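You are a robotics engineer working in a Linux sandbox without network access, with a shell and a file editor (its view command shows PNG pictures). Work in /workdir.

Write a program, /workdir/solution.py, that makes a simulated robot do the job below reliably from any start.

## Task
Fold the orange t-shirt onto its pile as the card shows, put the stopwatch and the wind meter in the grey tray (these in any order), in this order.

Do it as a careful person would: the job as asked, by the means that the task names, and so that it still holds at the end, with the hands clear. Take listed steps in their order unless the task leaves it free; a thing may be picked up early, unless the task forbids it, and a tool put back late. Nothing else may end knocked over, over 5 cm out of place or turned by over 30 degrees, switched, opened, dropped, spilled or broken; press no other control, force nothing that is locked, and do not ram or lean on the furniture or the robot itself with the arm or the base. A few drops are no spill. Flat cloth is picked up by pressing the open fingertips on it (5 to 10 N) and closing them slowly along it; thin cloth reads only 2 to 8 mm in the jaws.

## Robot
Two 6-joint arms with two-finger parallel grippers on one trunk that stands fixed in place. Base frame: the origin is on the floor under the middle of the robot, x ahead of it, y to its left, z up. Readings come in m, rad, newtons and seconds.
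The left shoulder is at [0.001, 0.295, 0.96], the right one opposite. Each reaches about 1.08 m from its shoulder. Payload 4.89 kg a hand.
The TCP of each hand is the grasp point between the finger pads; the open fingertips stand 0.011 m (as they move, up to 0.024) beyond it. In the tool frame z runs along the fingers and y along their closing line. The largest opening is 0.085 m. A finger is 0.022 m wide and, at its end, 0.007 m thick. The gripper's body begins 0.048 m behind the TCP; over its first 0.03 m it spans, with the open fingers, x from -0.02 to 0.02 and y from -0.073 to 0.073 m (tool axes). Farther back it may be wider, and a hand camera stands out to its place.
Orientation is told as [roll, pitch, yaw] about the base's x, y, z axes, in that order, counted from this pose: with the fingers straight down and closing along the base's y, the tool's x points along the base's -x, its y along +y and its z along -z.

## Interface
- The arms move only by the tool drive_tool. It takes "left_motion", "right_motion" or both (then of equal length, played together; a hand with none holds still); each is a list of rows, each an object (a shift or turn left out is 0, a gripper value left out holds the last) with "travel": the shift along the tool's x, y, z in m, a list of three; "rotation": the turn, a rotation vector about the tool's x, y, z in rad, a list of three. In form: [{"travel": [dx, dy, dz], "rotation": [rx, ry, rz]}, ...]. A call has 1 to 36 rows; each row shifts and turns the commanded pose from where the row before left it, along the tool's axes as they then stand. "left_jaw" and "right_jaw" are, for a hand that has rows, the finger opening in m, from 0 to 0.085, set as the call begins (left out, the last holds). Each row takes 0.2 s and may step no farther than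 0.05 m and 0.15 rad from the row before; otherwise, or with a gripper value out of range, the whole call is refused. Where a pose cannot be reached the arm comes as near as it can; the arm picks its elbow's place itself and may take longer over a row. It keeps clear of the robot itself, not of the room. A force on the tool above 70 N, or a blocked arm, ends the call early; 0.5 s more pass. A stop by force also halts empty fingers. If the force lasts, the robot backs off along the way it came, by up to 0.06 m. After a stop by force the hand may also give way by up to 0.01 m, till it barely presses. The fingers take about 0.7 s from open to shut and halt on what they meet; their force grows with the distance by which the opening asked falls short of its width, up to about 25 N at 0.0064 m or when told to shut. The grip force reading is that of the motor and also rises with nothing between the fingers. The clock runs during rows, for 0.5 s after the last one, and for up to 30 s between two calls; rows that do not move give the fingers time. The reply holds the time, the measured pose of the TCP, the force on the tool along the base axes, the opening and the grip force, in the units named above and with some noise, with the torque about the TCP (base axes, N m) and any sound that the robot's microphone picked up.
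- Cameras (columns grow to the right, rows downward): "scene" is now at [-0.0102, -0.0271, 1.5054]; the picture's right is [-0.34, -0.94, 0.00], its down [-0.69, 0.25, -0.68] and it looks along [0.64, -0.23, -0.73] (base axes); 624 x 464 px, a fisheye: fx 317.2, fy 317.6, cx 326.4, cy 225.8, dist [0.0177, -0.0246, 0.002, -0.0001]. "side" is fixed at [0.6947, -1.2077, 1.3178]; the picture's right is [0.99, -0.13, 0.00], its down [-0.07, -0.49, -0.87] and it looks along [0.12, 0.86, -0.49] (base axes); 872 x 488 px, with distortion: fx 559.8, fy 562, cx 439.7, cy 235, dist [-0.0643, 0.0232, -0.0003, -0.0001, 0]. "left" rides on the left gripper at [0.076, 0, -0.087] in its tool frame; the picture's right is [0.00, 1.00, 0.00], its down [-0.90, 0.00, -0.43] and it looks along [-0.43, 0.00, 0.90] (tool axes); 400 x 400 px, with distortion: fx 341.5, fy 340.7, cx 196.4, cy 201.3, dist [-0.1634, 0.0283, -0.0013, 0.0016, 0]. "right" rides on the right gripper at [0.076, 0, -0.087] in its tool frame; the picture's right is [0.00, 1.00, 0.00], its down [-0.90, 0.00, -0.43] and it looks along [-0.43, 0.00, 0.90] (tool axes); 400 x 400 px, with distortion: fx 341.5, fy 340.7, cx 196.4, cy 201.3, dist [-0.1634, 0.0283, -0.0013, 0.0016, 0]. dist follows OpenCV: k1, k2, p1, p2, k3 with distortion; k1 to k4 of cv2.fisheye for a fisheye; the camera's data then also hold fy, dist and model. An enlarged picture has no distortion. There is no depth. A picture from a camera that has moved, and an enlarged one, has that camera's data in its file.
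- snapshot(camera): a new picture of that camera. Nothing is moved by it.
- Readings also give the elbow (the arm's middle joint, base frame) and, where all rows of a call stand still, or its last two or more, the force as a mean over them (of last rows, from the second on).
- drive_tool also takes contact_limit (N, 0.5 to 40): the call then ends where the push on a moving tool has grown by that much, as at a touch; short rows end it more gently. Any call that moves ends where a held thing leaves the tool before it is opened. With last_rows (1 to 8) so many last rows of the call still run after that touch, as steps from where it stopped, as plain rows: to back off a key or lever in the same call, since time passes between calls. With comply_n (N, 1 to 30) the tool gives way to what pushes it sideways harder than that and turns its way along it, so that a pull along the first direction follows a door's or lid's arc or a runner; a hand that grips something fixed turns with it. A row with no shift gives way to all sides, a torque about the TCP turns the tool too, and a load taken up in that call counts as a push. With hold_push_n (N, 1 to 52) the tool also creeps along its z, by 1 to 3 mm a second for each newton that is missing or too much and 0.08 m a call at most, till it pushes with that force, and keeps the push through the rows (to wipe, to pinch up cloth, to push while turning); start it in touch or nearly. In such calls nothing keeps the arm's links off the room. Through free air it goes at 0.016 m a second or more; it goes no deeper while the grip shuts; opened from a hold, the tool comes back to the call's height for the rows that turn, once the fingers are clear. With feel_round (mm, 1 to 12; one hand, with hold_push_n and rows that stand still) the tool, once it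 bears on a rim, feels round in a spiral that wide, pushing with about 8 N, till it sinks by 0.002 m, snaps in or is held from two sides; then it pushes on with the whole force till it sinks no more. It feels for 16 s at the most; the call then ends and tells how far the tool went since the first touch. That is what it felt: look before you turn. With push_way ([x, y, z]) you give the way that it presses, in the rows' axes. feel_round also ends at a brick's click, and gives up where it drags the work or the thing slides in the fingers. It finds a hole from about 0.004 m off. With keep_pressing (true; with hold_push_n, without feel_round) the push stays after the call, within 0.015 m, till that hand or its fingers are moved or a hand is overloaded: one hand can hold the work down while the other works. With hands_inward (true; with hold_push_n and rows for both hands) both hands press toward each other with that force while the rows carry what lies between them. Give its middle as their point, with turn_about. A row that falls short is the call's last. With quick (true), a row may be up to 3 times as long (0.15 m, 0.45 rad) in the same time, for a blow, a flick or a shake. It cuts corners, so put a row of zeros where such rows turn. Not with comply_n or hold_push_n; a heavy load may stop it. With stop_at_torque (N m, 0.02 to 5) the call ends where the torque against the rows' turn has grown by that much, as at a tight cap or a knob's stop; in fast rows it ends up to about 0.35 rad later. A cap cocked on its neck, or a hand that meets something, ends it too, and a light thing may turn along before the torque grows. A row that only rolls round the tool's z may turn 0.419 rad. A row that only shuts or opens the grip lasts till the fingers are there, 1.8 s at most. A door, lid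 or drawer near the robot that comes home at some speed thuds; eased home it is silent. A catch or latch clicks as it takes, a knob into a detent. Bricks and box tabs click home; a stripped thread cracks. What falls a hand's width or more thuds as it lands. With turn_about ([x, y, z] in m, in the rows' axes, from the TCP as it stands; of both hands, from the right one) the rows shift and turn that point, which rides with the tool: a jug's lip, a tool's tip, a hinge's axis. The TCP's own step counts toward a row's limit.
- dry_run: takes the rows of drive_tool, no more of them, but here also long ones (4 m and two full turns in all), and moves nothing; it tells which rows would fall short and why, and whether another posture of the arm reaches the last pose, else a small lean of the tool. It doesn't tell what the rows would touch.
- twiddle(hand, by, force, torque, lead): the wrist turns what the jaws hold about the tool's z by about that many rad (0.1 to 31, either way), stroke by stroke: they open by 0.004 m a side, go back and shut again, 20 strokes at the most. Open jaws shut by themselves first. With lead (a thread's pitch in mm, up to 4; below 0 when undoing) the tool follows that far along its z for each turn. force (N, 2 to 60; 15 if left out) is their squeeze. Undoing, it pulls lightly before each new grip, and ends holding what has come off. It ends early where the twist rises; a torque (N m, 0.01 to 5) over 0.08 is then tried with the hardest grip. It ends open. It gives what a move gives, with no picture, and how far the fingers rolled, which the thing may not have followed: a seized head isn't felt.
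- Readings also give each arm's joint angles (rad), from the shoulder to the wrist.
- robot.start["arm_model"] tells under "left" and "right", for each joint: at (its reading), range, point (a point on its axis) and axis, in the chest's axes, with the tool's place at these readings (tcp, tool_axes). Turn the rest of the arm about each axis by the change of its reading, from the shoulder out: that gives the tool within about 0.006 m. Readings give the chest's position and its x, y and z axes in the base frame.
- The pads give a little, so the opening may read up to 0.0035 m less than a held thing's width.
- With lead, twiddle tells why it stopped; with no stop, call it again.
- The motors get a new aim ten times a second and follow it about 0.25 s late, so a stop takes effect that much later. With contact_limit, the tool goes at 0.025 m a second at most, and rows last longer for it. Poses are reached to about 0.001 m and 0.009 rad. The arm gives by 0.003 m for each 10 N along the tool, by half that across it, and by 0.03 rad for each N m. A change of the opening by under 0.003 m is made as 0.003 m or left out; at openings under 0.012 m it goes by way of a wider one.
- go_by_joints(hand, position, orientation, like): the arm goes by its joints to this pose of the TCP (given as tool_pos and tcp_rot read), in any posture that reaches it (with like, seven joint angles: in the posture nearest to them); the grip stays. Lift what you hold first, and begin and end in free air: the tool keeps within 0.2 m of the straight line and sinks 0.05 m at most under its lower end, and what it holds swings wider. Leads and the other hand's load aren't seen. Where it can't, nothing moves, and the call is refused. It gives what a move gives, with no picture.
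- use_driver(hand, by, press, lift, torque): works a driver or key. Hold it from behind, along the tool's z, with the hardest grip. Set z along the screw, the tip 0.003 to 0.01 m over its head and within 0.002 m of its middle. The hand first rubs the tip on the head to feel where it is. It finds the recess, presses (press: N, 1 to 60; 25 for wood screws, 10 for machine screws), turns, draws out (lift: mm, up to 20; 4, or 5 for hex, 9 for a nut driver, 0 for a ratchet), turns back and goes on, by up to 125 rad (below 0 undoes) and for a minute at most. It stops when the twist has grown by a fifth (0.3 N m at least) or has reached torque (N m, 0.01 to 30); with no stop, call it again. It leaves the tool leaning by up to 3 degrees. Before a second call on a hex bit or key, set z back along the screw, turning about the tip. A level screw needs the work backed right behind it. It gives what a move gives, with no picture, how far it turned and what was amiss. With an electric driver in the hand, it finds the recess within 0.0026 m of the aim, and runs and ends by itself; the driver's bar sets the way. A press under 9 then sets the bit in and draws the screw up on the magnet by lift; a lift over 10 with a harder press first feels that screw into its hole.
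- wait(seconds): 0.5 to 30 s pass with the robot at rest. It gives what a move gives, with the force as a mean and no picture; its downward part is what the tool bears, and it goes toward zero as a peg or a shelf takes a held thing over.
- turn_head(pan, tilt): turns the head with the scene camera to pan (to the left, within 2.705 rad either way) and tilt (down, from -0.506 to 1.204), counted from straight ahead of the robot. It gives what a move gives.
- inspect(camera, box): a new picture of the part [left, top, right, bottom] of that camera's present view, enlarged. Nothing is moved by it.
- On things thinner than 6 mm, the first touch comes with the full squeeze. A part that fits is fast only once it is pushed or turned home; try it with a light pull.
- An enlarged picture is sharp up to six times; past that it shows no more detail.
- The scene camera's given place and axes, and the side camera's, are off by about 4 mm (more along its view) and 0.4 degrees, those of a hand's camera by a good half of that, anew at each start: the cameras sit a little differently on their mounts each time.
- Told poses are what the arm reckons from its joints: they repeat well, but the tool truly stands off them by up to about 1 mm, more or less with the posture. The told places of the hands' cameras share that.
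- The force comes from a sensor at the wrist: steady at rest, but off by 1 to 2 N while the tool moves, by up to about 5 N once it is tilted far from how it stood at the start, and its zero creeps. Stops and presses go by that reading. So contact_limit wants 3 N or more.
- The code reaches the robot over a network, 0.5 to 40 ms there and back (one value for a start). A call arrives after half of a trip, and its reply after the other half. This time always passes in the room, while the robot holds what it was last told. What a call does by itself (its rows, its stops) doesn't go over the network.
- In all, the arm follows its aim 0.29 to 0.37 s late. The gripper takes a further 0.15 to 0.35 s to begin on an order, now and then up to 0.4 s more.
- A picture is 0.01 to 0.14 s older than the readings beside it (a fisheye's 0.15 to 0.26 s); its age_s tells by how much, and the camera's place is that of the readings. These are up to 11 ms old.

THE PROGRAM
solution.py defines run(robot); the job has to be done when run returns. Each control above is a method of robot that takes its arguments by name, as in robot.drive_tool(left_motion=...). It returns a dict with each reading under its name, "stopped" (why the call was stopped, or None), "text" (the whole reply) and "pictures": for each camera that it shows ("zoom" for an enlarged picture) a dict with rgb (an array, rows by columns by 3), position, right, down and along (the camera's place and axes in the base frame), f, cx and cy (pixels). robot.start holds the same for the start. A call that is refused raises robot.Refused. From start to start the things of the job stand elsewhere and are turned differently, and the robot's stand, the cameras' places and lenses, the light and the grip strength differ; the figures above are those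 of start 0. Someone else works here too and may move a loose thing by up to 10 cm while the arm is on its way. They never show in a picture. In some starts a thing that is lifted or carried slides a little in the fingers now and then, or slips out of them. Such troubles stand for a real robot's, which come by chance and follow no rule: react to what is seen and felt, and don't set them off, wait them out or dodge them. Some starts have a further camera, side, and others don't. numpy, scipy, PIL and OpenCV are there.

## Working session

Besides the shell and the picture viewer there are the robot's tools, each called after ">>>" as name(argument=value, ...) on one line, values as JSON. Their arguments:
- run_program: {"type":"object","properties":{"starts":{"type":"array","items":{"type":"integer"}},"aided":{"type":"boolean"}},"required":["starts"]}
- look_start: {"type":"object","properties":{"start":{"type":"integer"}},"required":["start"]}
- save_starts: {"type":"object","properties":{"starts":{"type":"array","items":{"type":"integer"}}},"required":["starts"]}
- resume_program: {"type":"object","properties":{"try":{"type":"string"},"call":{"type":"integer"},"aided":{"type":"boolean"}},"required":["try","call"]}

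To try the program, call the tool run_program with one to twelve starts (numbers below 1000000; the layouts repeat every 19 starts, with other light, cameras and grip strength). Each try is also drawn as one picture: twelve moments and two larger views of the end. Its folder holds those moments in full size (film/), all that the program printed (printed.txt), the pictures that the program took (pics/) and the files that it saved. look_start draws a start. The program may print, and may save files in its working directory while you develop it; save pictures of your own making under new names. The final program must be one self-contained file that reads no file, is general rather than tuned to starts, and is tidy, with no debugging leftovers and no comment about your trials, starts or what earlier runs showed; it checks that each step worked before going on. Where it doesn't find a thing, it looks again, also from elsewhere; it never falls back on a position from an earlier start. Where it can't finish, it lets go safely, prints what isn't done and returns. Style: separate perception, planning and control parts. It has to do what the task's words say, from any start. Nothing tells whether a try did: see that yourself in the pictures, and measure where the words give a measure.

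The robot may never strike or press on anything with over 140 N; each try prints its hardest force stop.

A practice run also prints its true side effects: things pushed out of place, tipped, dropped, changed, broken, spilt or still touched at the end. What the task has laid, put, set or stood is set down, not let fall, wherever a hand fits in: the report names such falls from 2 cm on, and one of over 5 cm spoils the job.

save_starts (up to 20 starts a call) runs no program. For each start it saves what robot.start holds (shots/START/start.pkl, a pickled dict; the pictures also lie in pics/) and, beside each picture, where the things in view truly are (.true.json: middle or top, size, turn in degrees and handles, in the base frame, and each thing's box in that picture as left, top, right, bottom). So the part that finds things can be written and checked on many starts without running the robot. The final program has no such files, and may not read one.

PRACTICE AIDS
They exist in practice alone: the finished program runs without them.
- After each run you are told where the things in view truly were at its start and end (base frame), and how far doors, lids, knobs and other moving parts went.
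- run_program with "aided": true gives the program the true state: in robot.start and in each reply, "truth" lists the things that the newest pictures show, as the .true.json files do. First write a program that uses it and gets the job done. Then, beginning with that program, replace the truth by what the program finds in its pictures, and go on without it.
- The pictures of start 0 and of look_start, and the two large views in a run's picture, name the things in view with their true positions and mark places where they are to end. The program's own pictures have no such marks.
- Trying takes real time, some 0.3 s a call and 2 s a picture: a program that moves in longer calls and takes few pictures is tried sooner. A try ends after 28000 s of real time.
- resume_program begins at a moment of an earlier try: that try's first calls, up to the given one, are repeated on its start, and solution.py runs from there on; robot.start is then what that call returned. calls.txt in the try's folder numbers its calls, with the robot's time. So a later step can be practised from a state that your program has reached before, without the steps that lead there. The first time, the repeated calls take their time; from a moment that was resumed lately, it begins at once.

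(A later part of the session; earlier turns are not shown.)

View /tmp/s.png

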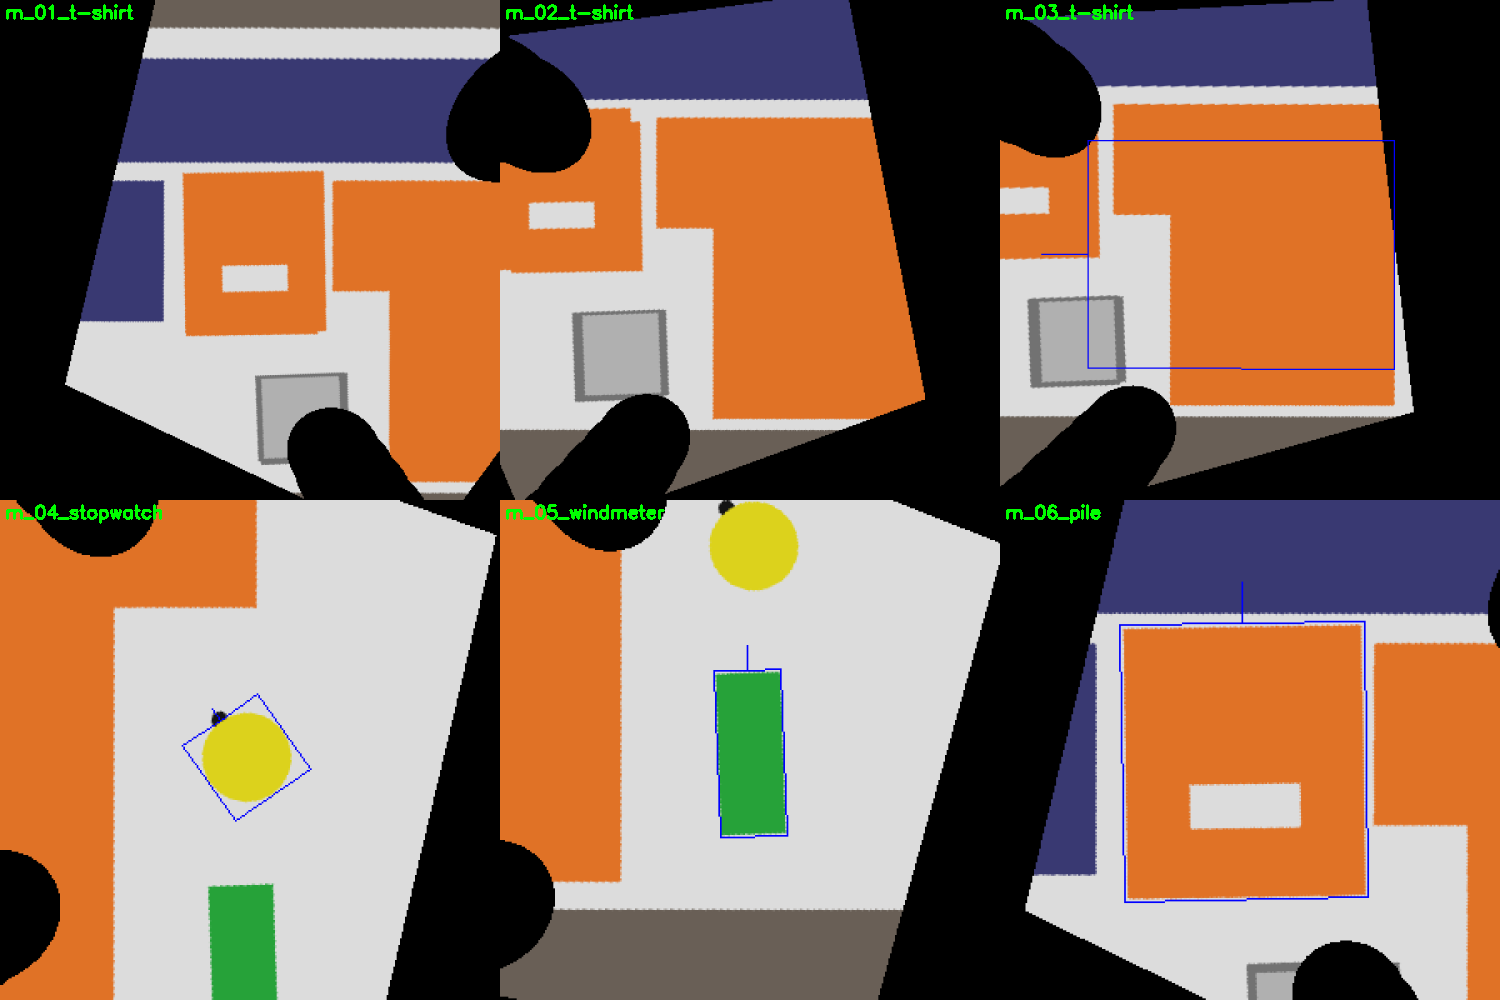

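```bash
cd /workdir; ls; wc -l src/*.py; cat mk.sh; cat src/a_geom.py
```

```text
__pycache__
dump.py
ed.py
exp
final.py
kin.py
lib.py
lib2.py
lib3.py
mk.sh
mock.py
mock2.py
mock3.py
mock4.py
old
per.py
pics
rect.py
rep.sh
runs
search.py
sheet.py
shots
solution.py
src
start0
t.py
t2.py
tp.py
  229 src/a_geom.py
  239 src/b_see.py
  517 src/c_plan.py
  266 src/d_ctrl.py
  250 src/e_job.py
    1 src/keys.py
   80 src/z_dev.py
 1582 total
cd /workdir; cat src/a_geom.py src/b_see.py src/c_plan.py src/d_ctrl.py src/e_job.py > final.py
if [ "$1" = final ]; then cp final.py solution.py; else cat final.py src/z_dev.py $1 > solution.py; fi
import collections
import copy
import itertools
import re

import cv2
import numpy as np
from scipy.optimize import least_squares
from scipy.spatial.transform import Rotation

HANDS = ("left", "right")
UP = np.array([0.0, 0.0, 1.0])
TOOL_DOWN = np.diag([-1.0, 1.0, -1.0])
TIP = 0.024                      # shut fingertips beyond the TCP
FINGER_WIDTH = 0.022
FINGER_THICKNESS = 0.007
WIDE_OPEN = 0.085
CAMERA_PLACE = np.array([0.076, 0.0, -0.087])

SHIRT, PILE, TRAY, STOPWATCH, WIND_METER = "t-shirt", "pile", "tray", "stopwatch", "wind meter"
SIZES = {SHIRT: (0.49, 0.365, 0.003), PILE: (0.244, 0.215, 0.041), TRAY: (0.14, 0.14, 0.025),
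         STOPWATCH: (0.055, 0.055, 0.018), WIND_METER: (0.10, 0.04, 0.019)}     # length, width, height
SLEEVES = (0.18, 0.55)           # the band from one sleeve's end to the other's
TRAY_WALL, TRAY_FLOOR = 0.005, 0.004


class Trouble(Exception):
    """A step did not work and trying again did not help."""


# --------------------------------------------------------------------------
# Geometry and the arms' model
# --------------------------------------------------------------------------

def other(hand):
    return HANDS[hand == "left"]


def dot(a, b):
    return (a * b).sum(-1)


def unit(a):
    a = np.asarray(a, float)
    return a / np.linalg.norm(a, axis=-1, keepdims=True)


def flat(a):
    return np.asarray(a, float) * [1, 1, 0]


def distance(a, b):
    """The level distance between points."""
    return np.linalg.norm(flat(a - b), axis=-1)


def left_of(a):
    return a[..., [1, 0, 2]] * [-1, 1, 0]


def heading(a):
    return np.arctan2(a[..., 1], a[..., 0])


def direction(angle):
    angle = np.asarray(angle, float)
    return np.stack([np.cos(angle), np.sin(angle), 0 * angle], -1)


def wrap(angle):
    return (angle + np.pi) % (2 * np.pi) - np.pi


class Frame:
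    """A level frame on the table: a point and a direction ahead."""

    def __init__(self, origin, angle):
        self.origin, self.angle = np.array(origin, float), float(angle)
        self.ahead = direction(self.angle)
        self.left = left_of(self.ahead)

    def at(self, ahead, left=0.0, up=0.0):
        return self.origin + ahead * self.ahead + left * self.left + up * UP

    def local(self, points):
        offset = np.asarray(points) - self.origin
        return np.stack([offset @ self.ahead, offset @ self.left], -1)

    def moved(self, ahead=0.0, left=0.0, turn=0.0):
        return Frame(self.at(ahead, left), self.angle + turn)

    def toward(self, goal, share):
        return Frame(self.origin + share * flat(goal.origin - self.origin),
                     self.angle + share * wrap(goal.angle - self.angle))

    def facing(self, angle, step):
        """The frame turned by whole steps so that it points most nearly along `angle`."""
        return self.moved(turn=step * np.round(wrap(angle - self.angle) / step))

    def grid(self, length, width, count=7):
        """Points that cover a rectangle about the origin."""
        steps = np.linspace(-0.5, 0.5, count)
        return self.at(length * steps[:, None, None], width * steps[:, None]).reshape(-1, 3)

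    def outside(self, points, length, width):
        """How far points lie outside a rectangle about the origin."""
        return np.linalg.norm(np.maximum(np.abs(self.local(points)) - [length / 2, width / 2], 0), axis=-1)


def footprints(points, things, margin):
    """Whether points lie within `margin` of any of the things, given as frames by their names."""
    near = np.zeros(np.shape(points)[:-1], bool)
    for name, frame in things.items():
        near |= frame.outside(points, *SIZES[name][:2]) <= margin
        if name == SHIRT:
            near |= frame.moved((SIZES[SHIRT][0] - SLEEVES[0]) / 2).outside(points, *SLEEVES) <= margin
    return near


def grip_frame(line, lean=0.0, pitch=0.0, flip=1):
    """Tool axes for fingers that close across the level `line`.

    `pitch` tips the fingers along the line, `lean` to its left; `flip` turns
    the hand by half a turn about them.
    """
    lean = np.asarray(lean, float)[..., None]
    pitch = np.asarray(pitch, float)[..., None]
    side = left_of(line)
    y = (side * np.cos(lean) + UP * np.sin(lean)) * flip
    z = (side * np.sin(lean) - UP * np.cos(lean)) * np.cos(pitch) + line * np.sin(pitch)
    y = np.broadcast_to(y, z.shape)
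    return np.stack([np.cross(y, z), y, z], -1)


def tip_length(opening):
    """How far the fingertips stand beyond the TCP at this opening."""
    return 0.0245 - 0.0135 * (opening / WIDE_OPEN) ** 2.2


def tip_pose(tip, axes, opening=0.0):
    """The pose that puts the point between the fingertips at `tip`."""
    return tip - tip_length(opening) * axes[:, 2], axes


def standing(point, axes, opening):
    """The pose whose lowest fingertip is level with `point`, the fingers on either side of it."""
    return tip_pose(point + tip_sag(axes, opening) * UP, axes, opening)


def shifted(pose, shift):
    return pose[0] + shift, pose[1]


def tip_sag(axes, opening):
    """How far the lowest fingertip corner lies under the point between the tips."""
    return abs(axes[2, 0]) * FINGER_WIDTH / 2 + abs(axes[2, 1]) * (opening / 2 + FINGER_THICKNESS)


class Arm:
    """Closed-form model of one arm (elbow up), with its links as capsules."""

    RADII = np.array([0.06, 0.062, 0.045, 0.045, 0.045, 0.045, 0.028, 0.022, 0.014])

    def __init__(self, model, chest):
        points, axes = np.array(model["point"]), np.array(model["axis"])
        normal = axes[1]
        self.base = points[0] + chest
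        self.sign = -np.sign(axes[0][2])
        self.upper = np.linalg.norm(np.cross(points[3] - points[1], normal))
        self.fore = np.linalg.norm(np.cross(points[4] - points[3], normal))
        self.wrist_offset = (points[5] - points[0]) @ normal
        self.upper_offset = (points[1] - points[0]) @ normal
        self.wrist = abs((points[6] - points[5]) @ axes[5])
        self.tool = abs((np.array(model["tcp"]) - points[5]) @ axes[6])
        self.roll_limit = min(np.abs(model["range"][6]).min(), np.pi) - 0.12

    def solve(self, p, axes):
        """Spare reach outward and inward, the two last joint angles and the links at the given poses."""
        p = np.broadcast_to(p, axes.shape[:-1])
        x, y, z = axes[..., 0], axes[..., 1], axes[..., 2]
        centre = p - self.tool * z
        out = centre - self.base
        radius = np.hypot(out[..., 0], out[..., 1])
        ahead = direction(heading(out) - np.arcsin(np.clip(self.wrist_offset / radius, -1, 1)))
        side = left_of(ahead)
        link = unit(np.cross(z, side))
        wrist2 = centre - self.wrist * link
        wrist1 = wrist2 - self.wrist_offset * side
        far, high = dot(wrist1 - self.base, ahead), (wrist1 - self.base)[..., 2]
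        span = np.hypot(far, high)
        bend = np.arccos(np.clip((span**2 - self.upper**2 - self.fore**2) / (2 * self.upper * self.fore), -1, 1))
        rise = np.arctan2(far, high) - np.arctan2(self.fore * np.sin(bend), self.upper + self.fore * np.cos(bend))
        elbow = self.base + self.upper * (np.sin(rise)[..., None] * ahead + np.cos(rise)[..., None] * UP)
        shift = self.upper_offset * side
        links = [(self.base + shift, elbow + shift), (elbow + 1.1 * shift, elbow), (elbow, wrist1),
                 (wrist1 - 0.02 * np.sign(self.wrist_offset) * side, wrist2), (wrist2 - 0.02 * link, centre),
                 (centre - 0.02 * z, p - 0.125 * z), (p - 0.075 * z - 0.035 * y, p - 0.075 * z + 0.035 * y),
                 (p - 0.11 * z, p - 0.095 * z + 0.078 * x), (p - 0.07 * z, p)]
        return {"reach": self.upper + self.fore - span,
                "room": span - 0.18,
                "swing": np.arcsin(np.clip(dot(z, side), -1, 1)),
                "roll": np.arctan2(-dot(y, link), -dot(x, link)),
                "links": np.stack([np.stack(ends, -2) for ends in links], -3)}

    def spheres(self, p, axes):
        """Rows of centre and radius that enclose the arm and its open fingers."""
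        fingers = [[p + axes @ [0, 0.058 * side, -0.06], p + axes @ [0, 0.048 * side, 0.006]] for side in (-1, 1)]
        links = np.concatenate([self.solve(p, axes)["links"][:-2], fingers, [[self.base, self.base - 0.17 * UP]]])
        centres = links[:, :1] + (links[:, 1:] - links[:, :1]) * np.linspace(0, 1, 9)[:, None]
        radii = np.r_[self.RADII[:5] + 0.012, self.RADII[5:7], 0.014, 0.014, 0.075]
        return np.column_stack([centres.reshape(-1, 3), radii.repeat(9)])


def gap(state_a, state_b):
    """The least distance between the two arms."""
    a, b = state_a["links"], state_b["links"]
    along = np.linspace(0, 1, 7)[:, None]
    points = (a[..., :1, :] + (a[..., 1:, :] - a[..., :1, :]) * along)[..., :, None, :, :]
    start = b[..., None, :, :1, :]
    axis = b[..., None, :, 1:, :] - start
    foot = np.clip(dot(points - start, axis) / dot(axis, axis), 0, 1)[..., None]
    apart = np.linalg.norm(points - start - foot * axis, axis=-1).min(-1)
    return (apart - Arm.RADII[:, None] - Arm.RADII).min((-1, -2))


def lowest(state):
    """The height of the arm's lowest part, the fingers apart."""
    return (state["links"][..., :-1, :, 2].min(-1) - Arm.RADII[:-1]).min(-1)
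```

```bash
cd /workdir; cat src/b_see.py
```

```text
# --------------------------------------------------------------------------
# Perception
# --------------------------------------------------------------------------

def project(picture, points):
    """The pixels at which a picture shows points of the base frame."""
    offset = points - np.asarray(picture["position"])
    depth = np.maximum(offset @ np.asarray(picture["along"]), 1e-3)
    x, y = offset @ np.asarray(picture["right"]) / depth, offset @ np.asarray(picture["down"]) / depth
    k = picture.get("dist")
    if k is not None and picture.get("model") == "fisheye":
        radius = np.hypot(x, y) + 1e-9
        angle = np.arctan(radius)
        scale = angle * np.polyval([*k[3::-1], 1], angle**2) / radius
        x, y = x * scale, y * scale
    elif k is not None:
        square = np.minimum(x * x + y * y, 1.5)
        scale = 1 + k[0] * square + k[1] * square**2 + k[4] * square**3
        x, y = (x * scale + 2 * k[2] * x * y + k[3] * (square + 2 * x * x),
                y * scale + k[2] * (square + 2 * y * y) + 2 * k[3] * x * y)
    return picture["f"] * x + picture["cx"], picture.get("fy", picture["f"]) * y + picture["cy"]


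class TopView:
    """A map of the level plane through `centre`, drawn from pictures; the table's white is 1."""

    def __init__(self, centre, half, cell, pictures):
        steps = np.arange(-half, half, cell)
        x, y = np.meshgrid(centre[0] - steps, centre[1] - steps, indexing="ij")
        self.points, self.cell = np.stack([x, y, np.full_like(x, centre[2])], -1), cell
        self.centre = np.array(centre, float)
        self.rgb, self.sharpness = np.zeros(self.points.shape, "f4"), np.zeros(x.shape)
        for picture in pictures:
            self.add(picture)

    @property
    def seen(self):
        return self.sharpness > 0

    def add(self, picture):
        """Draw in what a picture shows better than the earlier ones, leaving out what the arms hide."""
        rgb, eye = picture["rgb"].astype("f4"), np.asarray(picture["position"])
        light = rgb.min(-1)
        white = np.maximum(np.median(rgb[light >= np.percentile(light, 80)], axis=0), 170)
        column, row = (a.astype("f4") for a in project(picture, self.points))
        rays = unit(self.points - eye)
        facing = rays @ np.asarray(picture["along"])
        shown = (facing > 0.55) & (column > 2) & (column < rgb.shape[1] - 3) & (row > 2) & (row < rgb.shape[0] - 3)
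        for *centre, radius in picture["arms"]:
            shown &= rays @ (centre - eye) < np.sqrt(max(dot(centre - eye, centre - eye) - radius**2, 0))
        sharpness = shown * facing * rays[..., 2] / (self.centre[2] - eye[2])
        better = sharpness > self.sharpness
        self.rgb[better] = cv2.remap(rgb / white, column, row, cv2.INTER_LINEAR)[better]
        self.sharpness[better] = sharpness[better]

    def without(self, mask):
        """A copy of the map that does not show the cells of `mask`."""
        view = copy.copy(self)
        view.rgb, view.sharpness = self.rgb * ~mask[..., None], self.sharpness * ~mask
        return view

    def space(self, mask):
        """How far each cell lies inside a mask."""
        return cv2.distanceTransform(np.pad(mask, 1).astype("u1"), cv2.DIST_L2, 5)[1:-1, 1:-1] * self.cell

    def cells(self, points):
        """The indices of the cells in which points lie."""
        index = np.round((self.points[0, 0] - points)[..., :2] / self.cell).astype(int)
        return tuple(np.moveaxis(index.clip(0, len(self.points) - 1), -1, 0))

    def morph(self, mask, how, size):
        kernel = cv2.getStructuringElement(cv2.MORPH_ELLIPSE, (round(size / self.cell) | 1,) * 2)
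        return cv2.morphologyEx(mask.astype("u1"), how, kernel) > 0

    def blobs(self, mask, least, most):
        """The patches of a mask, holes filled, whose area lies between the bounds; the most central first."""
        patches = []
        for contour in cv2.findContours(mask.astype("u1"), cv2.RETR_EXTERNAL, cv2.CHAIN_APPROX_NONE)[0]:
            if least < cv2.contourArea(contour) * self.cell**2 < most:
                patches.append(cv2.drawContours(np.zeros(mask.shape, "u1"), [contour], 0, 1, -1) > 0)
        return sorted(patches, key=lambda patch: distance(self.middle(patch), self.centre))

    def middle(self, patch):
        return self.points[patch].mean(0)

    def outline(self, patch):
        """The points of a patch's border, but for those where the view ends."""
        inner, seen = (self.morph(mask, cv2.MORPH_ERODE, size * self.cell) for mask, size in ((patch, 3), (self.seen, 7)))
        return self.points[patch & ~inner & seen]

    def colour(self, name):
        """Where the map has the colour of the thing named."""
        red, green, blue = np.moveaxis(self.rgb, -1, 0)
        if name == STOPWATCH:
            return (green - blue > 0.22 * green + 0.04) & (green > 0.82 * red) & (green < 1.15 * red)
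        if name == WIND_METER:
            return (green - red > 0.15 * green + 0.03) & (green - blue > 0.1 * green)
        orange = (red - blue > 0.22 * (red + green + blue)) & (red > 0.25) & (green < 0.75 * red)
        return self.morph(orange, cv2.MORPH_OPEN, 3 * self.cell)

    def bare(self):
        """Where the map shows nothing but the table's white, in light or shade."""
        return (self.rgb.min(-1) > 0.72) & (np.ptp(self.rgb, axis=-1) < 0.16)


def fit_box(outline, angle):
    """The middle of a folded shape that points about along `angle`, with its length and width."""
    def misfit(trial):
        local = Frame(outline[0], trial).local(outline)
        edges = np.percentile(local, [4, 96], axis=0)
        return np.minimum(np.abs(local[:, None] - edges).min((1, 2)), 0.012).mean()

    frame = Frame(outline[0], min(angle + np.radians(np.arange(-25, 25, 0.25)), key=misfit))
    local = frame.local(outline)
    low, high = np.percentile(local, [4, 96], axis=0)
    x, y = (local - (low + high) / 2).T
    sides, ends = np.abs(x) < 0.4 * (high - low)[0], np.abs(y) < 0.4 * (high - low)[1]
    right, left = np.median(local[sides & (y < 0), 1]), np.median(local[sides & (y > 0), 1])
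    near, far = np.median(local[ends & (x < 0), 0]), np.percentile(local[ends & (x > 0), 0], 92)
    return frame.moved((near + far) / 2, (left + right) / 2), far - near, left - right


def find_shirt(view):
    """The middle of the spread shirt, pointing to the collar; it is measured from the hem and the side seams."""
    for patch in view.blobs(view.colour(SHIRT), 0.14, 0.28):
        points = view.points[patch][::23]

        def symmetry(frame):
            return patch[view.cells(points - 2 * frame.local(points)[:, 1:] * frame.left)].mean()

        frame = max((Frame(view.middle(patch), angle) for angle in np.radians(np.arange(0, 180))), key=symmetry)
        x, y = frame.local(points).T
        frame = frame.moved(turn=np.pi * ((x * y**2).mean() < 0))
        for _ in range(2):
            x, y = frame.local(view.outline(patch)).T
            hem = np.median(x[(x < x.min() + 0.05) & (np.abs(y) < 0.14)])
            body = (x > hem + 0.03) & (x < hem + 0.24)
            sides = [body & (side * y > 0.1) for side in (-1, 1)]
            if min(side.sum() for side in sides) < 20:
                return None
            slope, offset = np.mean([np.polyfit(x[side] - hem, y[side], 1) for side in sides], 0)
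            frame = frame.moved(hem, offset, np.arctan(slope))
        return frame.moved(SIZES[SHIRT][0] / 2)


def find_pile(view):
    """The pile's middle, pointing to the collars: away from the print, which lies toward the fold."""
    for patch in view.blobs(view.colour(PILE), 0.035, 0.09):
        white = view.morph(patch, cv2.MORPH_ERODE, 0.02) & (view.rgb[..., 2] > 0.45)
        outline = view.outline(patch)
        if white.any() and len(outline) * view.cell > 0.55:
            return fit_box(outline, heading(view.middle(patch) - view.middle(white)))[0]


def find_small(view, name):
    """The middle of the wind meter, pointing along it, or of the stopwatch, pointing to its buttons."""
    length, width, _ = SIZES[name]
    mask = view.morph(view.colour(name), cv2.MORPH_CLOSE, 0.024)
    for patch in view.blobs(mask, 0.35 * length * width, 2 * length * width):
        middle, sides, angle = cv2.minAreaRect(view.points[patch][:, :2].astype("f4"))
        if abs(max(sides) - length) > 0.025 or min(sides) > width + 0.025:
            continue
        frame = Frame([*middle, view.centre[2]], np.radians(angle + 90 * (sides[1] > sides[0])))
        if name == STOPWATCH:
            ring = np.abs(distance(view.points, frame.origin) - width / 2 - 0.003) < 0.003
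            buttons = ring & view.seen & (view.rgb.max(-1) < 0.33)
            if buttons.any():
                frame = Frame(frame.origin, heading(view.middle(buttons) - frame.origin))
        return frame


def find_tray(view):
    """The tray's middle, square with its walls: four dark bands between a light floor and the table."""
    band, half = 3.5 * view.cell, SIZES[TRAY][0] / 2 - 0.005 + 2 * view.cell
    contents = view.morph(view.colour(STOPWATCH) | view.colour(WIND_METER), cv2.MORPH_CLOSE, 0.03)
    contents = view.morph(contents, cv2.MORPH_DILATE, 0.01)
    light = np.where(view.seen & ~contents, view.rgb.max(-1), 0.8)
    steps = np.arange(-int(0.115 / view.cell), int(0.115 / view.cell) + 1) * view.cell
    offsets = -np.stack(np.meshgrid(steps, steps, [0], indexing="ij"), -1)[:, :, 0]

    def mean_over(image, weights):
        return cv2.filter2D(image.astype("f4"), -1, (weights / weights.sum()).astype("f4"))

    middle = distance(offsets, 0) < 0.035
    floor = mean_over(light, middle)
    grey = mean_over((np.ptp(view.rgb, axis=-1) < 0.14) & view.seen | contents, middle) > 0.9
    blemish = np.sqrt(np.maximum(mean_over(light**2, middle) - floor**2, 0)) + 0.1 * distance(view.points, view.centre)

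    def best_at(angle):
        contrasts = []
        for wall in angle + np.arange(4) * np.pi / 2:
            out, along = np.moveaxis(Frame([0, 0, 0], wall).local(offsets), -1, 0)
            outer, inner = (mean_over(light, np.maximum(1 - 2 * np.abs((out - half) / band - side), 0) * (np.abs(along) < 0.055))
                            for side in (0.5, -0.5))
            contrasts.append(np.minimum(outer, floor + 0.1) - inner)
        score = grey * (0.7 * np.min(contrasts, 0) + 0.3 * np.mean(contrasts, 0) - 0.7 * blemish)
        return score.max(), angle, view.points.reshape(-1, 3)[score.argmax()]

    rough = max(map(best_at, np.radians(np.arange(0, 90, 5))), key=lambda fit: fit[0])
    score, angle, place = max(map(best_at, rough[1] + np.radians(np.arange(-3, 4))), key=lambda fit: fit[0])
    if score > 0.11 - 12 * view.cell:
        return Frame(place, angle)


def find(name, view):
    """The frame of the thing named, or None where the map does not show it."""
    if name in (STOPWATCH, WIND_METER):
        return find_small(view, name)
    return {SHIRT: find_shirt, PILE: find_pile, TRAY: find_tray}[name](view)


def glimpse(name, view):
    """Where the thing named may be, though the map shows it only roughly or in part."""
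    if name == TRAY:
        frame = find_tray(view)
        return frame and frame.origin
    length, width, _ = SIZES[name]
    mask = view.colour(name) if name in (SHIRT, PILE) else view.morph(view.colour(name), cv2.MORPH_CLOSE, 0.024)
    for patch in view.blobs(mask, 0.33 * length * width, 1.8 * length * width):
        return view.middle(patch)


def measure_fold(view, angle):
    """The middle, length and width of the folded cloth in view, and how far any of it sticks out at the sides."""
    for patch in view.blobs(view.colour(SHIRT), 0.035, 0.3):
        outline = view.outline(patch)
        frame, length, width = fit_box(outline, angle)
        return frame, length, width, np.abs(frame.local(outline)[:, 1]).max() - width / 2
    raise Trouble("the shirt is not where it was laid")


def place_in_hand(view, name, grip):
    """How far along the grip's line the middle of the thing in the fingers lies."""
    along, across = grip.local(view.points[view.colour(name)]).T
    along = along[(np.abs(across) < 0.013) & (np.abs(along) < SIZES[name][0] / 2 + 0.03)]
    if len(along) and abs(np.ptp(along) - SIZES[name][0]) < 0.012:
        return (along.min() + along.max()) / 2
    return 0.0
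```

```bash
cd /workdir; sed -n 1,270p src/c_plan.py
```

```text
# --------------------------------------------------------------------------
# Planning
# --------------------------------------------------------------------------

ARM_GAP = 0.035
PINCH_PITCH = 0.44               # the most that a pinching hand may be tipped
FOLD_WIDTH = 0.194
Z_OVERRUN = 0.025                # how far past the far fold line the hands go when they lay the Z
CROSS_FOLD = -0.015              # the cross fold's place, from the strip's middle toward the collar
TOP_HALF = 0.255                 # from the cross fold to the collar
CROSS_INSET = 0.045              # the cross fold is pinched this far in from the edges, to take the flaps along
HEM_PINCH, TOP_PINCH = -0.223, 0.187      # where a side's fold line is pinched, from the shirt's middle
SIDE_OPENING, CROSS_OPENING = 0.036, 0.06
PILE_SPIN = 0.022                # how far off its middle the pile is pushed to turn by 1 rad in a metre


class Track:
    """The way of one hand's fingertips, with the tilts wanted and how much each matters."""

    def __init__(self, tips, line, lean=0.0, pitch=0.0, firm_lean=0.5, firm_pitch=0.3, steady=(1.5, 1.5)):
        self.tips, self.steady = np.array(tips, float), steady
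        count = len(self.tips)
        self.line = np.broadcast_to(line, (count, 3)).copy()
        self.want = np.array([np.broadcast_to(v, count) for v in (lean, pitch)], float)
        self.firm = np.array([np.broadcast_to(v, count) for v in (firm_lean, firm_pitch)], float)


class Plan:
    """Poses for each hand at each key of a motion."""

    def __init__(self, tracks, axes, flips, cost, slack):
        self.tips = {h: tracks[h].tips for h in tracks}
        self.axes, self.flips, self.cost, self.slack = axes, flips, cost, slack
        self.easy = slack > -0.002 and cost < 4
        self.first = None

    def poses(self, start, stop=None, opening=0.0):
        return {h: [tip_pose(*key, opening) for key in zip(self.tips[h][start:stop], self.axes[h][start:stop])]
                for h in self.tips}


def fit_tilts(arms, tracks, flips, floor, pinches, steps):
    """Tilt the hands as little as will keep them in reach, off the table and apart.

    The first `pinches` keys are pinches. With two of them, the hands are
    taken to come one after the other, so they may overlap at key 0.
    """
    hands = list(tracks)
    want = np.array([tracks[h].want for h in hands])
    firm = np.array([tracks[h].firm for h in hands])
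    steady = np.array([tracks[h].steady for h in hands])[..., None]

    def evaluate(x):
        tilts = x.reshape(x.shape[:-1] + want.shape)
        axes, states, slack = {}, {}, []
        for i, h in enumerate(hands):
            lean, pitch = tilts[..., i, 0, :], tilts[..., i, 1, :]
            axes[h] = grip_frame(tracks[h].line, lean, pitch, flips[h])
            state = states[h] = arms[h].solve(tracks[h].tips - TIP * axes[h][..., 2], axes[h])
            slack += [state["reach"] - 0.012, state["room"], lowest(state) - floor,
                      0.1 * (arms[h].roll_limit - np.abs(np.unwrap(state["roll"]))),
                      0.1 * (1.25 - np.abs(state["swing"])),
                      0.1 * (PINCH_PITCH - np.abs(pitch[..., :pinches]))]
        if len(hands) == 2:
            slack.append((gap(*states.values()) - ARM_GAP)[..., max(pinches - 1, 0):])
        return tilts - want, axes, np.concatenate(slack, -1)

    def residuals(x):
        off, _, slack = evaluate(x)
        shape = x.shape[:-1] + (-1,)
        return np.concatenate([300 * np.minimum(slack, 0), (firm * off).reshape(shape),
                               (steady * np.diff(off)).reshape(shape)], -1)

    def jacobian(x):
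        values = residuals(np.vstack([x, x + 1e-4 * np.eye(len(x))]))
        return (values[1:] - values[0]).T / 1e-4

    x = least_squares(residuals, want.ravel(), jacobian, max_nfev=steps, ftol=2e-3).x
    _, axes, slack = evaluate(x)
    return Plan(tracks, axes, flips, 0.5 * (residuals(x) ** 2).sum(), slack.min())


def best_plan(arms, choices, floor, pinches=2):
    """The cheapest plan among several sets of tracks, each hand turned either way round.

    A choice is (tracks, first). With two hands, key 0 is the pinch of the hand
    `first` and key 1 that of the other, for which the first may lean aside.
    """
    trials = []
    for tracks, first in choices:
        usable = []
        for h, track in tracks.items():
            alone = [fit_tilts(arms, {h: track}, {h: flip}, floor, pinches, 8) for flip in (1, -1)]
            least = min(plan.cost for plan in alone)
            usable.append([plan.flips[h] for plan in alone if plan.cost < 2 * least + 1])
        for flips in itertools.product(*usable):
            flips = dict(zip(tracks, flips))
            trials.append((fit_tilts(arms, tracks, flips, floor, pinches, 6).cost, tracks, flips, first))
    trials.sort(key=lambda trial: trial[0])
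    plans = []
    for _, tracks, flips, first in trials[:3]:
        plans.append(fit_tilts(arms, tracks, flips, floor, pinches, 40))
        plans[-1].first = first
        if plans[-1].cost < 0.3:
            break
    return min(plans, key=lambda plan: plan.cost)


def after_pinch(tracks, first):
    """Prefix the tracks with the key at which the hand `first` pinches alone."""
    out = {}
    for h, track in tracks.items():
        keys = np.r_[0, np.arange(len(track.tips))]
        out[h] = Track(track.tips[keys], track.line[keys], *track.want[:, keys], *track.firm[:, keys])
        out[h].want[0, :2] = 0
        out[h].firm[0, :2] = 20, (0.6 if h == first else 20)
    return out, first


def reach_along(arm, start, way, limit):
    """How far from `start` along the level `way` the hand stays within `limit` of its shoulder."""
    offset = flat(start - arm.base)
    return np.sqrt(max(limit**2 - (offset @ left_of(way)) ** 2, 0)) - offset @ way


def lift_and_lay(hands, start, goal, span, way, lift, lay):
    """Tracks for two hands that hold a fold line: lift it, carry it and lay it down.

    `start` and `goal` stand midway between the hands and point to the second
    one. `lift` has rows of (share of the carry, height); `lay` has rows of
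    (place, height, lean, firmness), the place counted toward the goal's side `way`.
    """
    progress, rise = np.array(lift, float).T
    place, height, lean, firm = np.array(lay, float).T
    laid = goal.origin + np.outer(way * place, goal.left) + np.outer(height, UP)
    lifted = start.origin + np.outer(progress, flat(laid[0] - start.origin)) + np.outer(rise, UP)
    lines = direction(start.angle + np.r_[progress, np.ones(len(lay))] * wrap(goal.angle - start.angle))
    lean, firm = np.r_[0 * rise, -way * lean], np.r_[0.3 + 0 * rise, firm]
    return {h: Track(np.vstack([lifted, laid]) + sign * span / 2 * lines, lines, lean, 0, firm, 0.25)
            for h, sign in zip(hands, (-1, 1))}


def sides_in_tracks(arms, shirt, strip, side, hem_hand):
    """Lift the shirt by one side's fold line and lay it down in a Z, both sides folded to its back.

    `shirt` and `strip` are the shirt's frames before and after; `side` is 1 for
    its left fold line as seen from the hem, -1 for its right.
    """
    top_hand = other(hem_hand)
    low = HEM_PINCH
    high = min(TOP_PINCH + 0.02, reach_along(arms[top_hand], shirt.at(0, side * FOLD_WIDTH / 2), shirt.ahead, 1.012))
    start, goal = (frame.moved((low + high) / 2, side * FOLD_WIDTH / 2) for frame in (shirt, strip))
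    lift = [(0, 0), (0, 0.06), (0.03, 0.15), (0.2, 0.26), (0.45, 0.35), (0.7, 0.39)]
    turn = -FOLD_WIDTH - Z_OVERRUN
    lay = [(0.0, 0.39, 0, 0.4), (-0.035, 0.36, 0, 0.4), (-0.13, 0.275, 0, 0.4), (turn, 0.222, 0, 0.4),
           (turn, 0.197, 0, 0.4), (-0.15, 0.147, 0.15, 0.4), (-0.09, 0.087, 0.3, 0.4), (-0.04, 0.04, 0.45, 0.4),
           (-0.01, 0.014, 0.5, 0.4), (0.025, 0.016, 0.5, 0.4), (0.03, 0.11, 0.3, 0.2)]
    return lift_and_lay((hem_hand, top_hand), start, goal, high - low, side, lift, lay)


def halve_tracks(strip, pile, edges, span, depth):
    """Lift the strip by its cross fold till both halves hang, and lay them on the pile, the hem half underneath.

    `strip` is a frame at the strip's middle; `edges` are the hands for its
    right and left edge. The fold lies `depth` deep in the fingers.
    """
    fold, goal = strip.moved(CROSS_FOLD), Frame(pile.at(-0.119, 0, SIZES[PILE][2]), pile.angle)
    hang = TOP_HALF - depth
    top = SIZES[PILE][2] + hang + 0.04
    keys = [(fold, 0, 0, 0.3), (fold, 0.05, 0, 0.3), (fold.moved(-0.02), 0.2, 0, 0.3)]
    keys += [(fold.moved(-0.02).toward(goal.moved(TOP_HALF), share), top, 0, 0.3) for share in (0, 0.35, 0.7, 1)]
    lay = [(hang, hang, 0.1, 0.3), (0.8 * hang, 0.86 * hang, 0.25, 0.3), (0.5 * hang, 0.58 * hang, 0.5, 0.3),
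           (0.06, 0.075, 0.7, 0.4), (0.02, 0.035, 0.9, 0.5), (0.0, 0.016, 1.0, 0.7),
           (-0.035 - depth, 0.024, 1.0, 0.7), (-0.045 - depth, 0.1, 0.7, 0.2)]
    keys += [(goal.moved(ahead + depth), *rest) for ahead, *rest in lay]
    frames, heights, lean, firm = zip(*keys)
    return {h: Track([f.at(0, sign * span / 2, z) for f, z in zip(frames, heights)], [f.left for f in frames],
                     -np.array(lean), 0, firm, 0.25) for h, sign in zip(edges, (-1, 1))}


def plan_sides_in(arms, shirt, strip, side, hem_hand):
    tracks = sides_in_tracks(arms, shirt, strip, side, hem_hand)
    return best_plan(arms, [after_pinch(tracks, hem_hand)], shirt.origin[2] + 0.01)


def plan_halving(arms, strip, width, pile, edges):
    tracks = halve_tracks(strip, pile, edges, width - 2 * CROSS_INSET, (CROSS_OPENING - SIDE_OPENING) / 2)
    return best_plan(arms, [after_pinch(tracks, first) for first in HANDS], strip.origin[2] + 0.015)


def strain(arm, points, limit):
    """How awkward points are for an arm: 0 well within its reach, 1 at the inner or at the outer `limit`."""
    far = distance(np.array(points), arm.base)
    return max(0, (far.max() - limit) / 0.07 + 1, (0.42 - far.min()) / 0.07)


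def handiest(arms, points):
    """The hand for which the points are least awkward."""
    return min(HANDS, key=lambda h: strain(arms[h], points, 0.7) + 5 * strain(arms[h], points, 1.0))


def slide_way(start, goal):
    """The frames through which the pile is slid: straight out of its place first, and only then turning."""
    out = start.moved(np.clip(start.local(goal.origin)[0] / 2, -0.09, 0))
    return [start] + [out.toward(goal, share) for share in np.linspace(0, 1, 7)]


Layout = collections.namedtuple("Layout", "strip side hem_hand pile edges")


def layouts(arms, shirt, home, clearance):
    """Places for the strip and for the pile at which both hands can work on them, the easiest first.

    `clearance` tells how much free table there is round points.
    """
    def uncrossed(hands, way):
        """Whether the second hand can stand along `way` from the first without the arms crossing."""
        return way @ unit(arms[hands[1]].base - arms[hands[0]].base) > -0.15

    length, strips, piles = SIZES[SHIRT][0], [], []
    turns = np.radians([0, 30, -30, 45, -45, 60, -60, 75, -75, 90, -90])
    starts = {(side, hem): [strain(arms[h], [shirt.at(place, side * FOLD_WIDTH / 2)], 1.03)
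                            for h, place in ((hem, HEM_PINCH), (other(hem), TOP_PINCH))] for side in (1, -1) for hem in HANDS}
    for turn, ahead, left in itertools.product(turns, np.arange(0, 0.13, 0.015), np.arange(-0.42, 0.43, 0.035)):
        strip = shirt.moved(ahead - length / 2, left, turn).moved(length / 2)
        if clearance(strip.grid(length, FOLD_WIDTH)).min() < -0.02:
            continue
        for (side, hem), edges in itertools.product(starts, (HANDS, HANDS[::-1])):
            if max(starts[side, hem]) < 1 and uncrossed((hem, other(hem)), strip.ahead) and uncrossed(edges, strip.left):
                across = side * np.array([[FOLD_WIDTH / 2], [-FOLD_WIDTH / 2 - Z_OVERRUN]])
                strains = [strain(arms[h], strip.at(place, across), 1.085)
                           for h, place in ((hem, HEM_PINCH), (other(hem), TOP_PINCH))]
                strains += [strain(arms[h], [strip.at(CROSS_FOLD, y)], 1.01) for h, y in zip(edges, (-0.05, 0.05))]
                if max(strains) < 1:
                    cost = np.square(starts[side, hem] + strains).sum() + abs(turn) + 2 * abs(left) + 5 * ahead
                    strips.append((cost, strip, side, hem, edges))
    for turn, ahead, left in itertools.product(turns, np.arange(0, 0.33, 0.015), np.arange(-0.39, 0.4, 0.03)):
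        pile = home.moved(-ahead, left, turn)
        for edges in (HANDS, HANDS[::-1]):
            strains = [strain(arms[h], pile.at(np.array([[-0.1], [0.136]]), y), 1.095) for h, y in zip(edges, (-0.05, 0.05))]
            if max(strains) < 1 and uncrossed(edges, pile.left) and clearance(pile.grid(0.17, 0.15)).min() > 0:
                cost = 2 * np.square(strains).sum() + 2 * abs(turn) + 4 * abs(left) + ahead
                piles.append((cost + 10 * np.mean(clearance(pile.grid(*SIZES[PILE][:2])) < 0), pile, edges))
    strips, piles = (sorted(options, key=lambda option: option[0])[:600] for options in (strips, piles))
    swept = [np.vstack([f.grid(*SIZES[PILE][:2]) for f in slide_way(home, pile)[::2] + [pile]]) for _, pile, _ in piles]
    pairs = [(a[0] + b[0], i, j) for i, a in enumerate(strips) for j, b in enumerate(piles) if a[4] == b[2]]
    for _, i, j in sorted(pairs):
        (_, strip, side, hem, edges), pile = strips[i], piles[j][1]
        if strip.outside(swept[j], length, FOLD_WIDTH).min() > 0.04:
            yield Layout(strip, side, hem, pile, edges)


def choose_layout(arms, shirt, home, clearance):
    """The easiest layout for which both folds can be planned in full."""
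    sides, halves = {}, {}
    for layout in layouts(arms, shirt, home, clearance):
        key = layout[:3]
        if key not in sides:
            sides[key] = plan_sides_in(arms, shirt, *key).easy
        if sides[key] and halves.get(layout[3:], True):
            halves[layout[3:]] = plan_halving(arms, layout.strip, FOLD_WIDTH, layout.pile, layout.edges).easy
            if halves[layout[3:]]:
                return layout
        if len(sides) + len(halves) > 40:
            break
    raise Trouble("there is no place where both hands can fold the shirt")


def in_line(pile, home):
```

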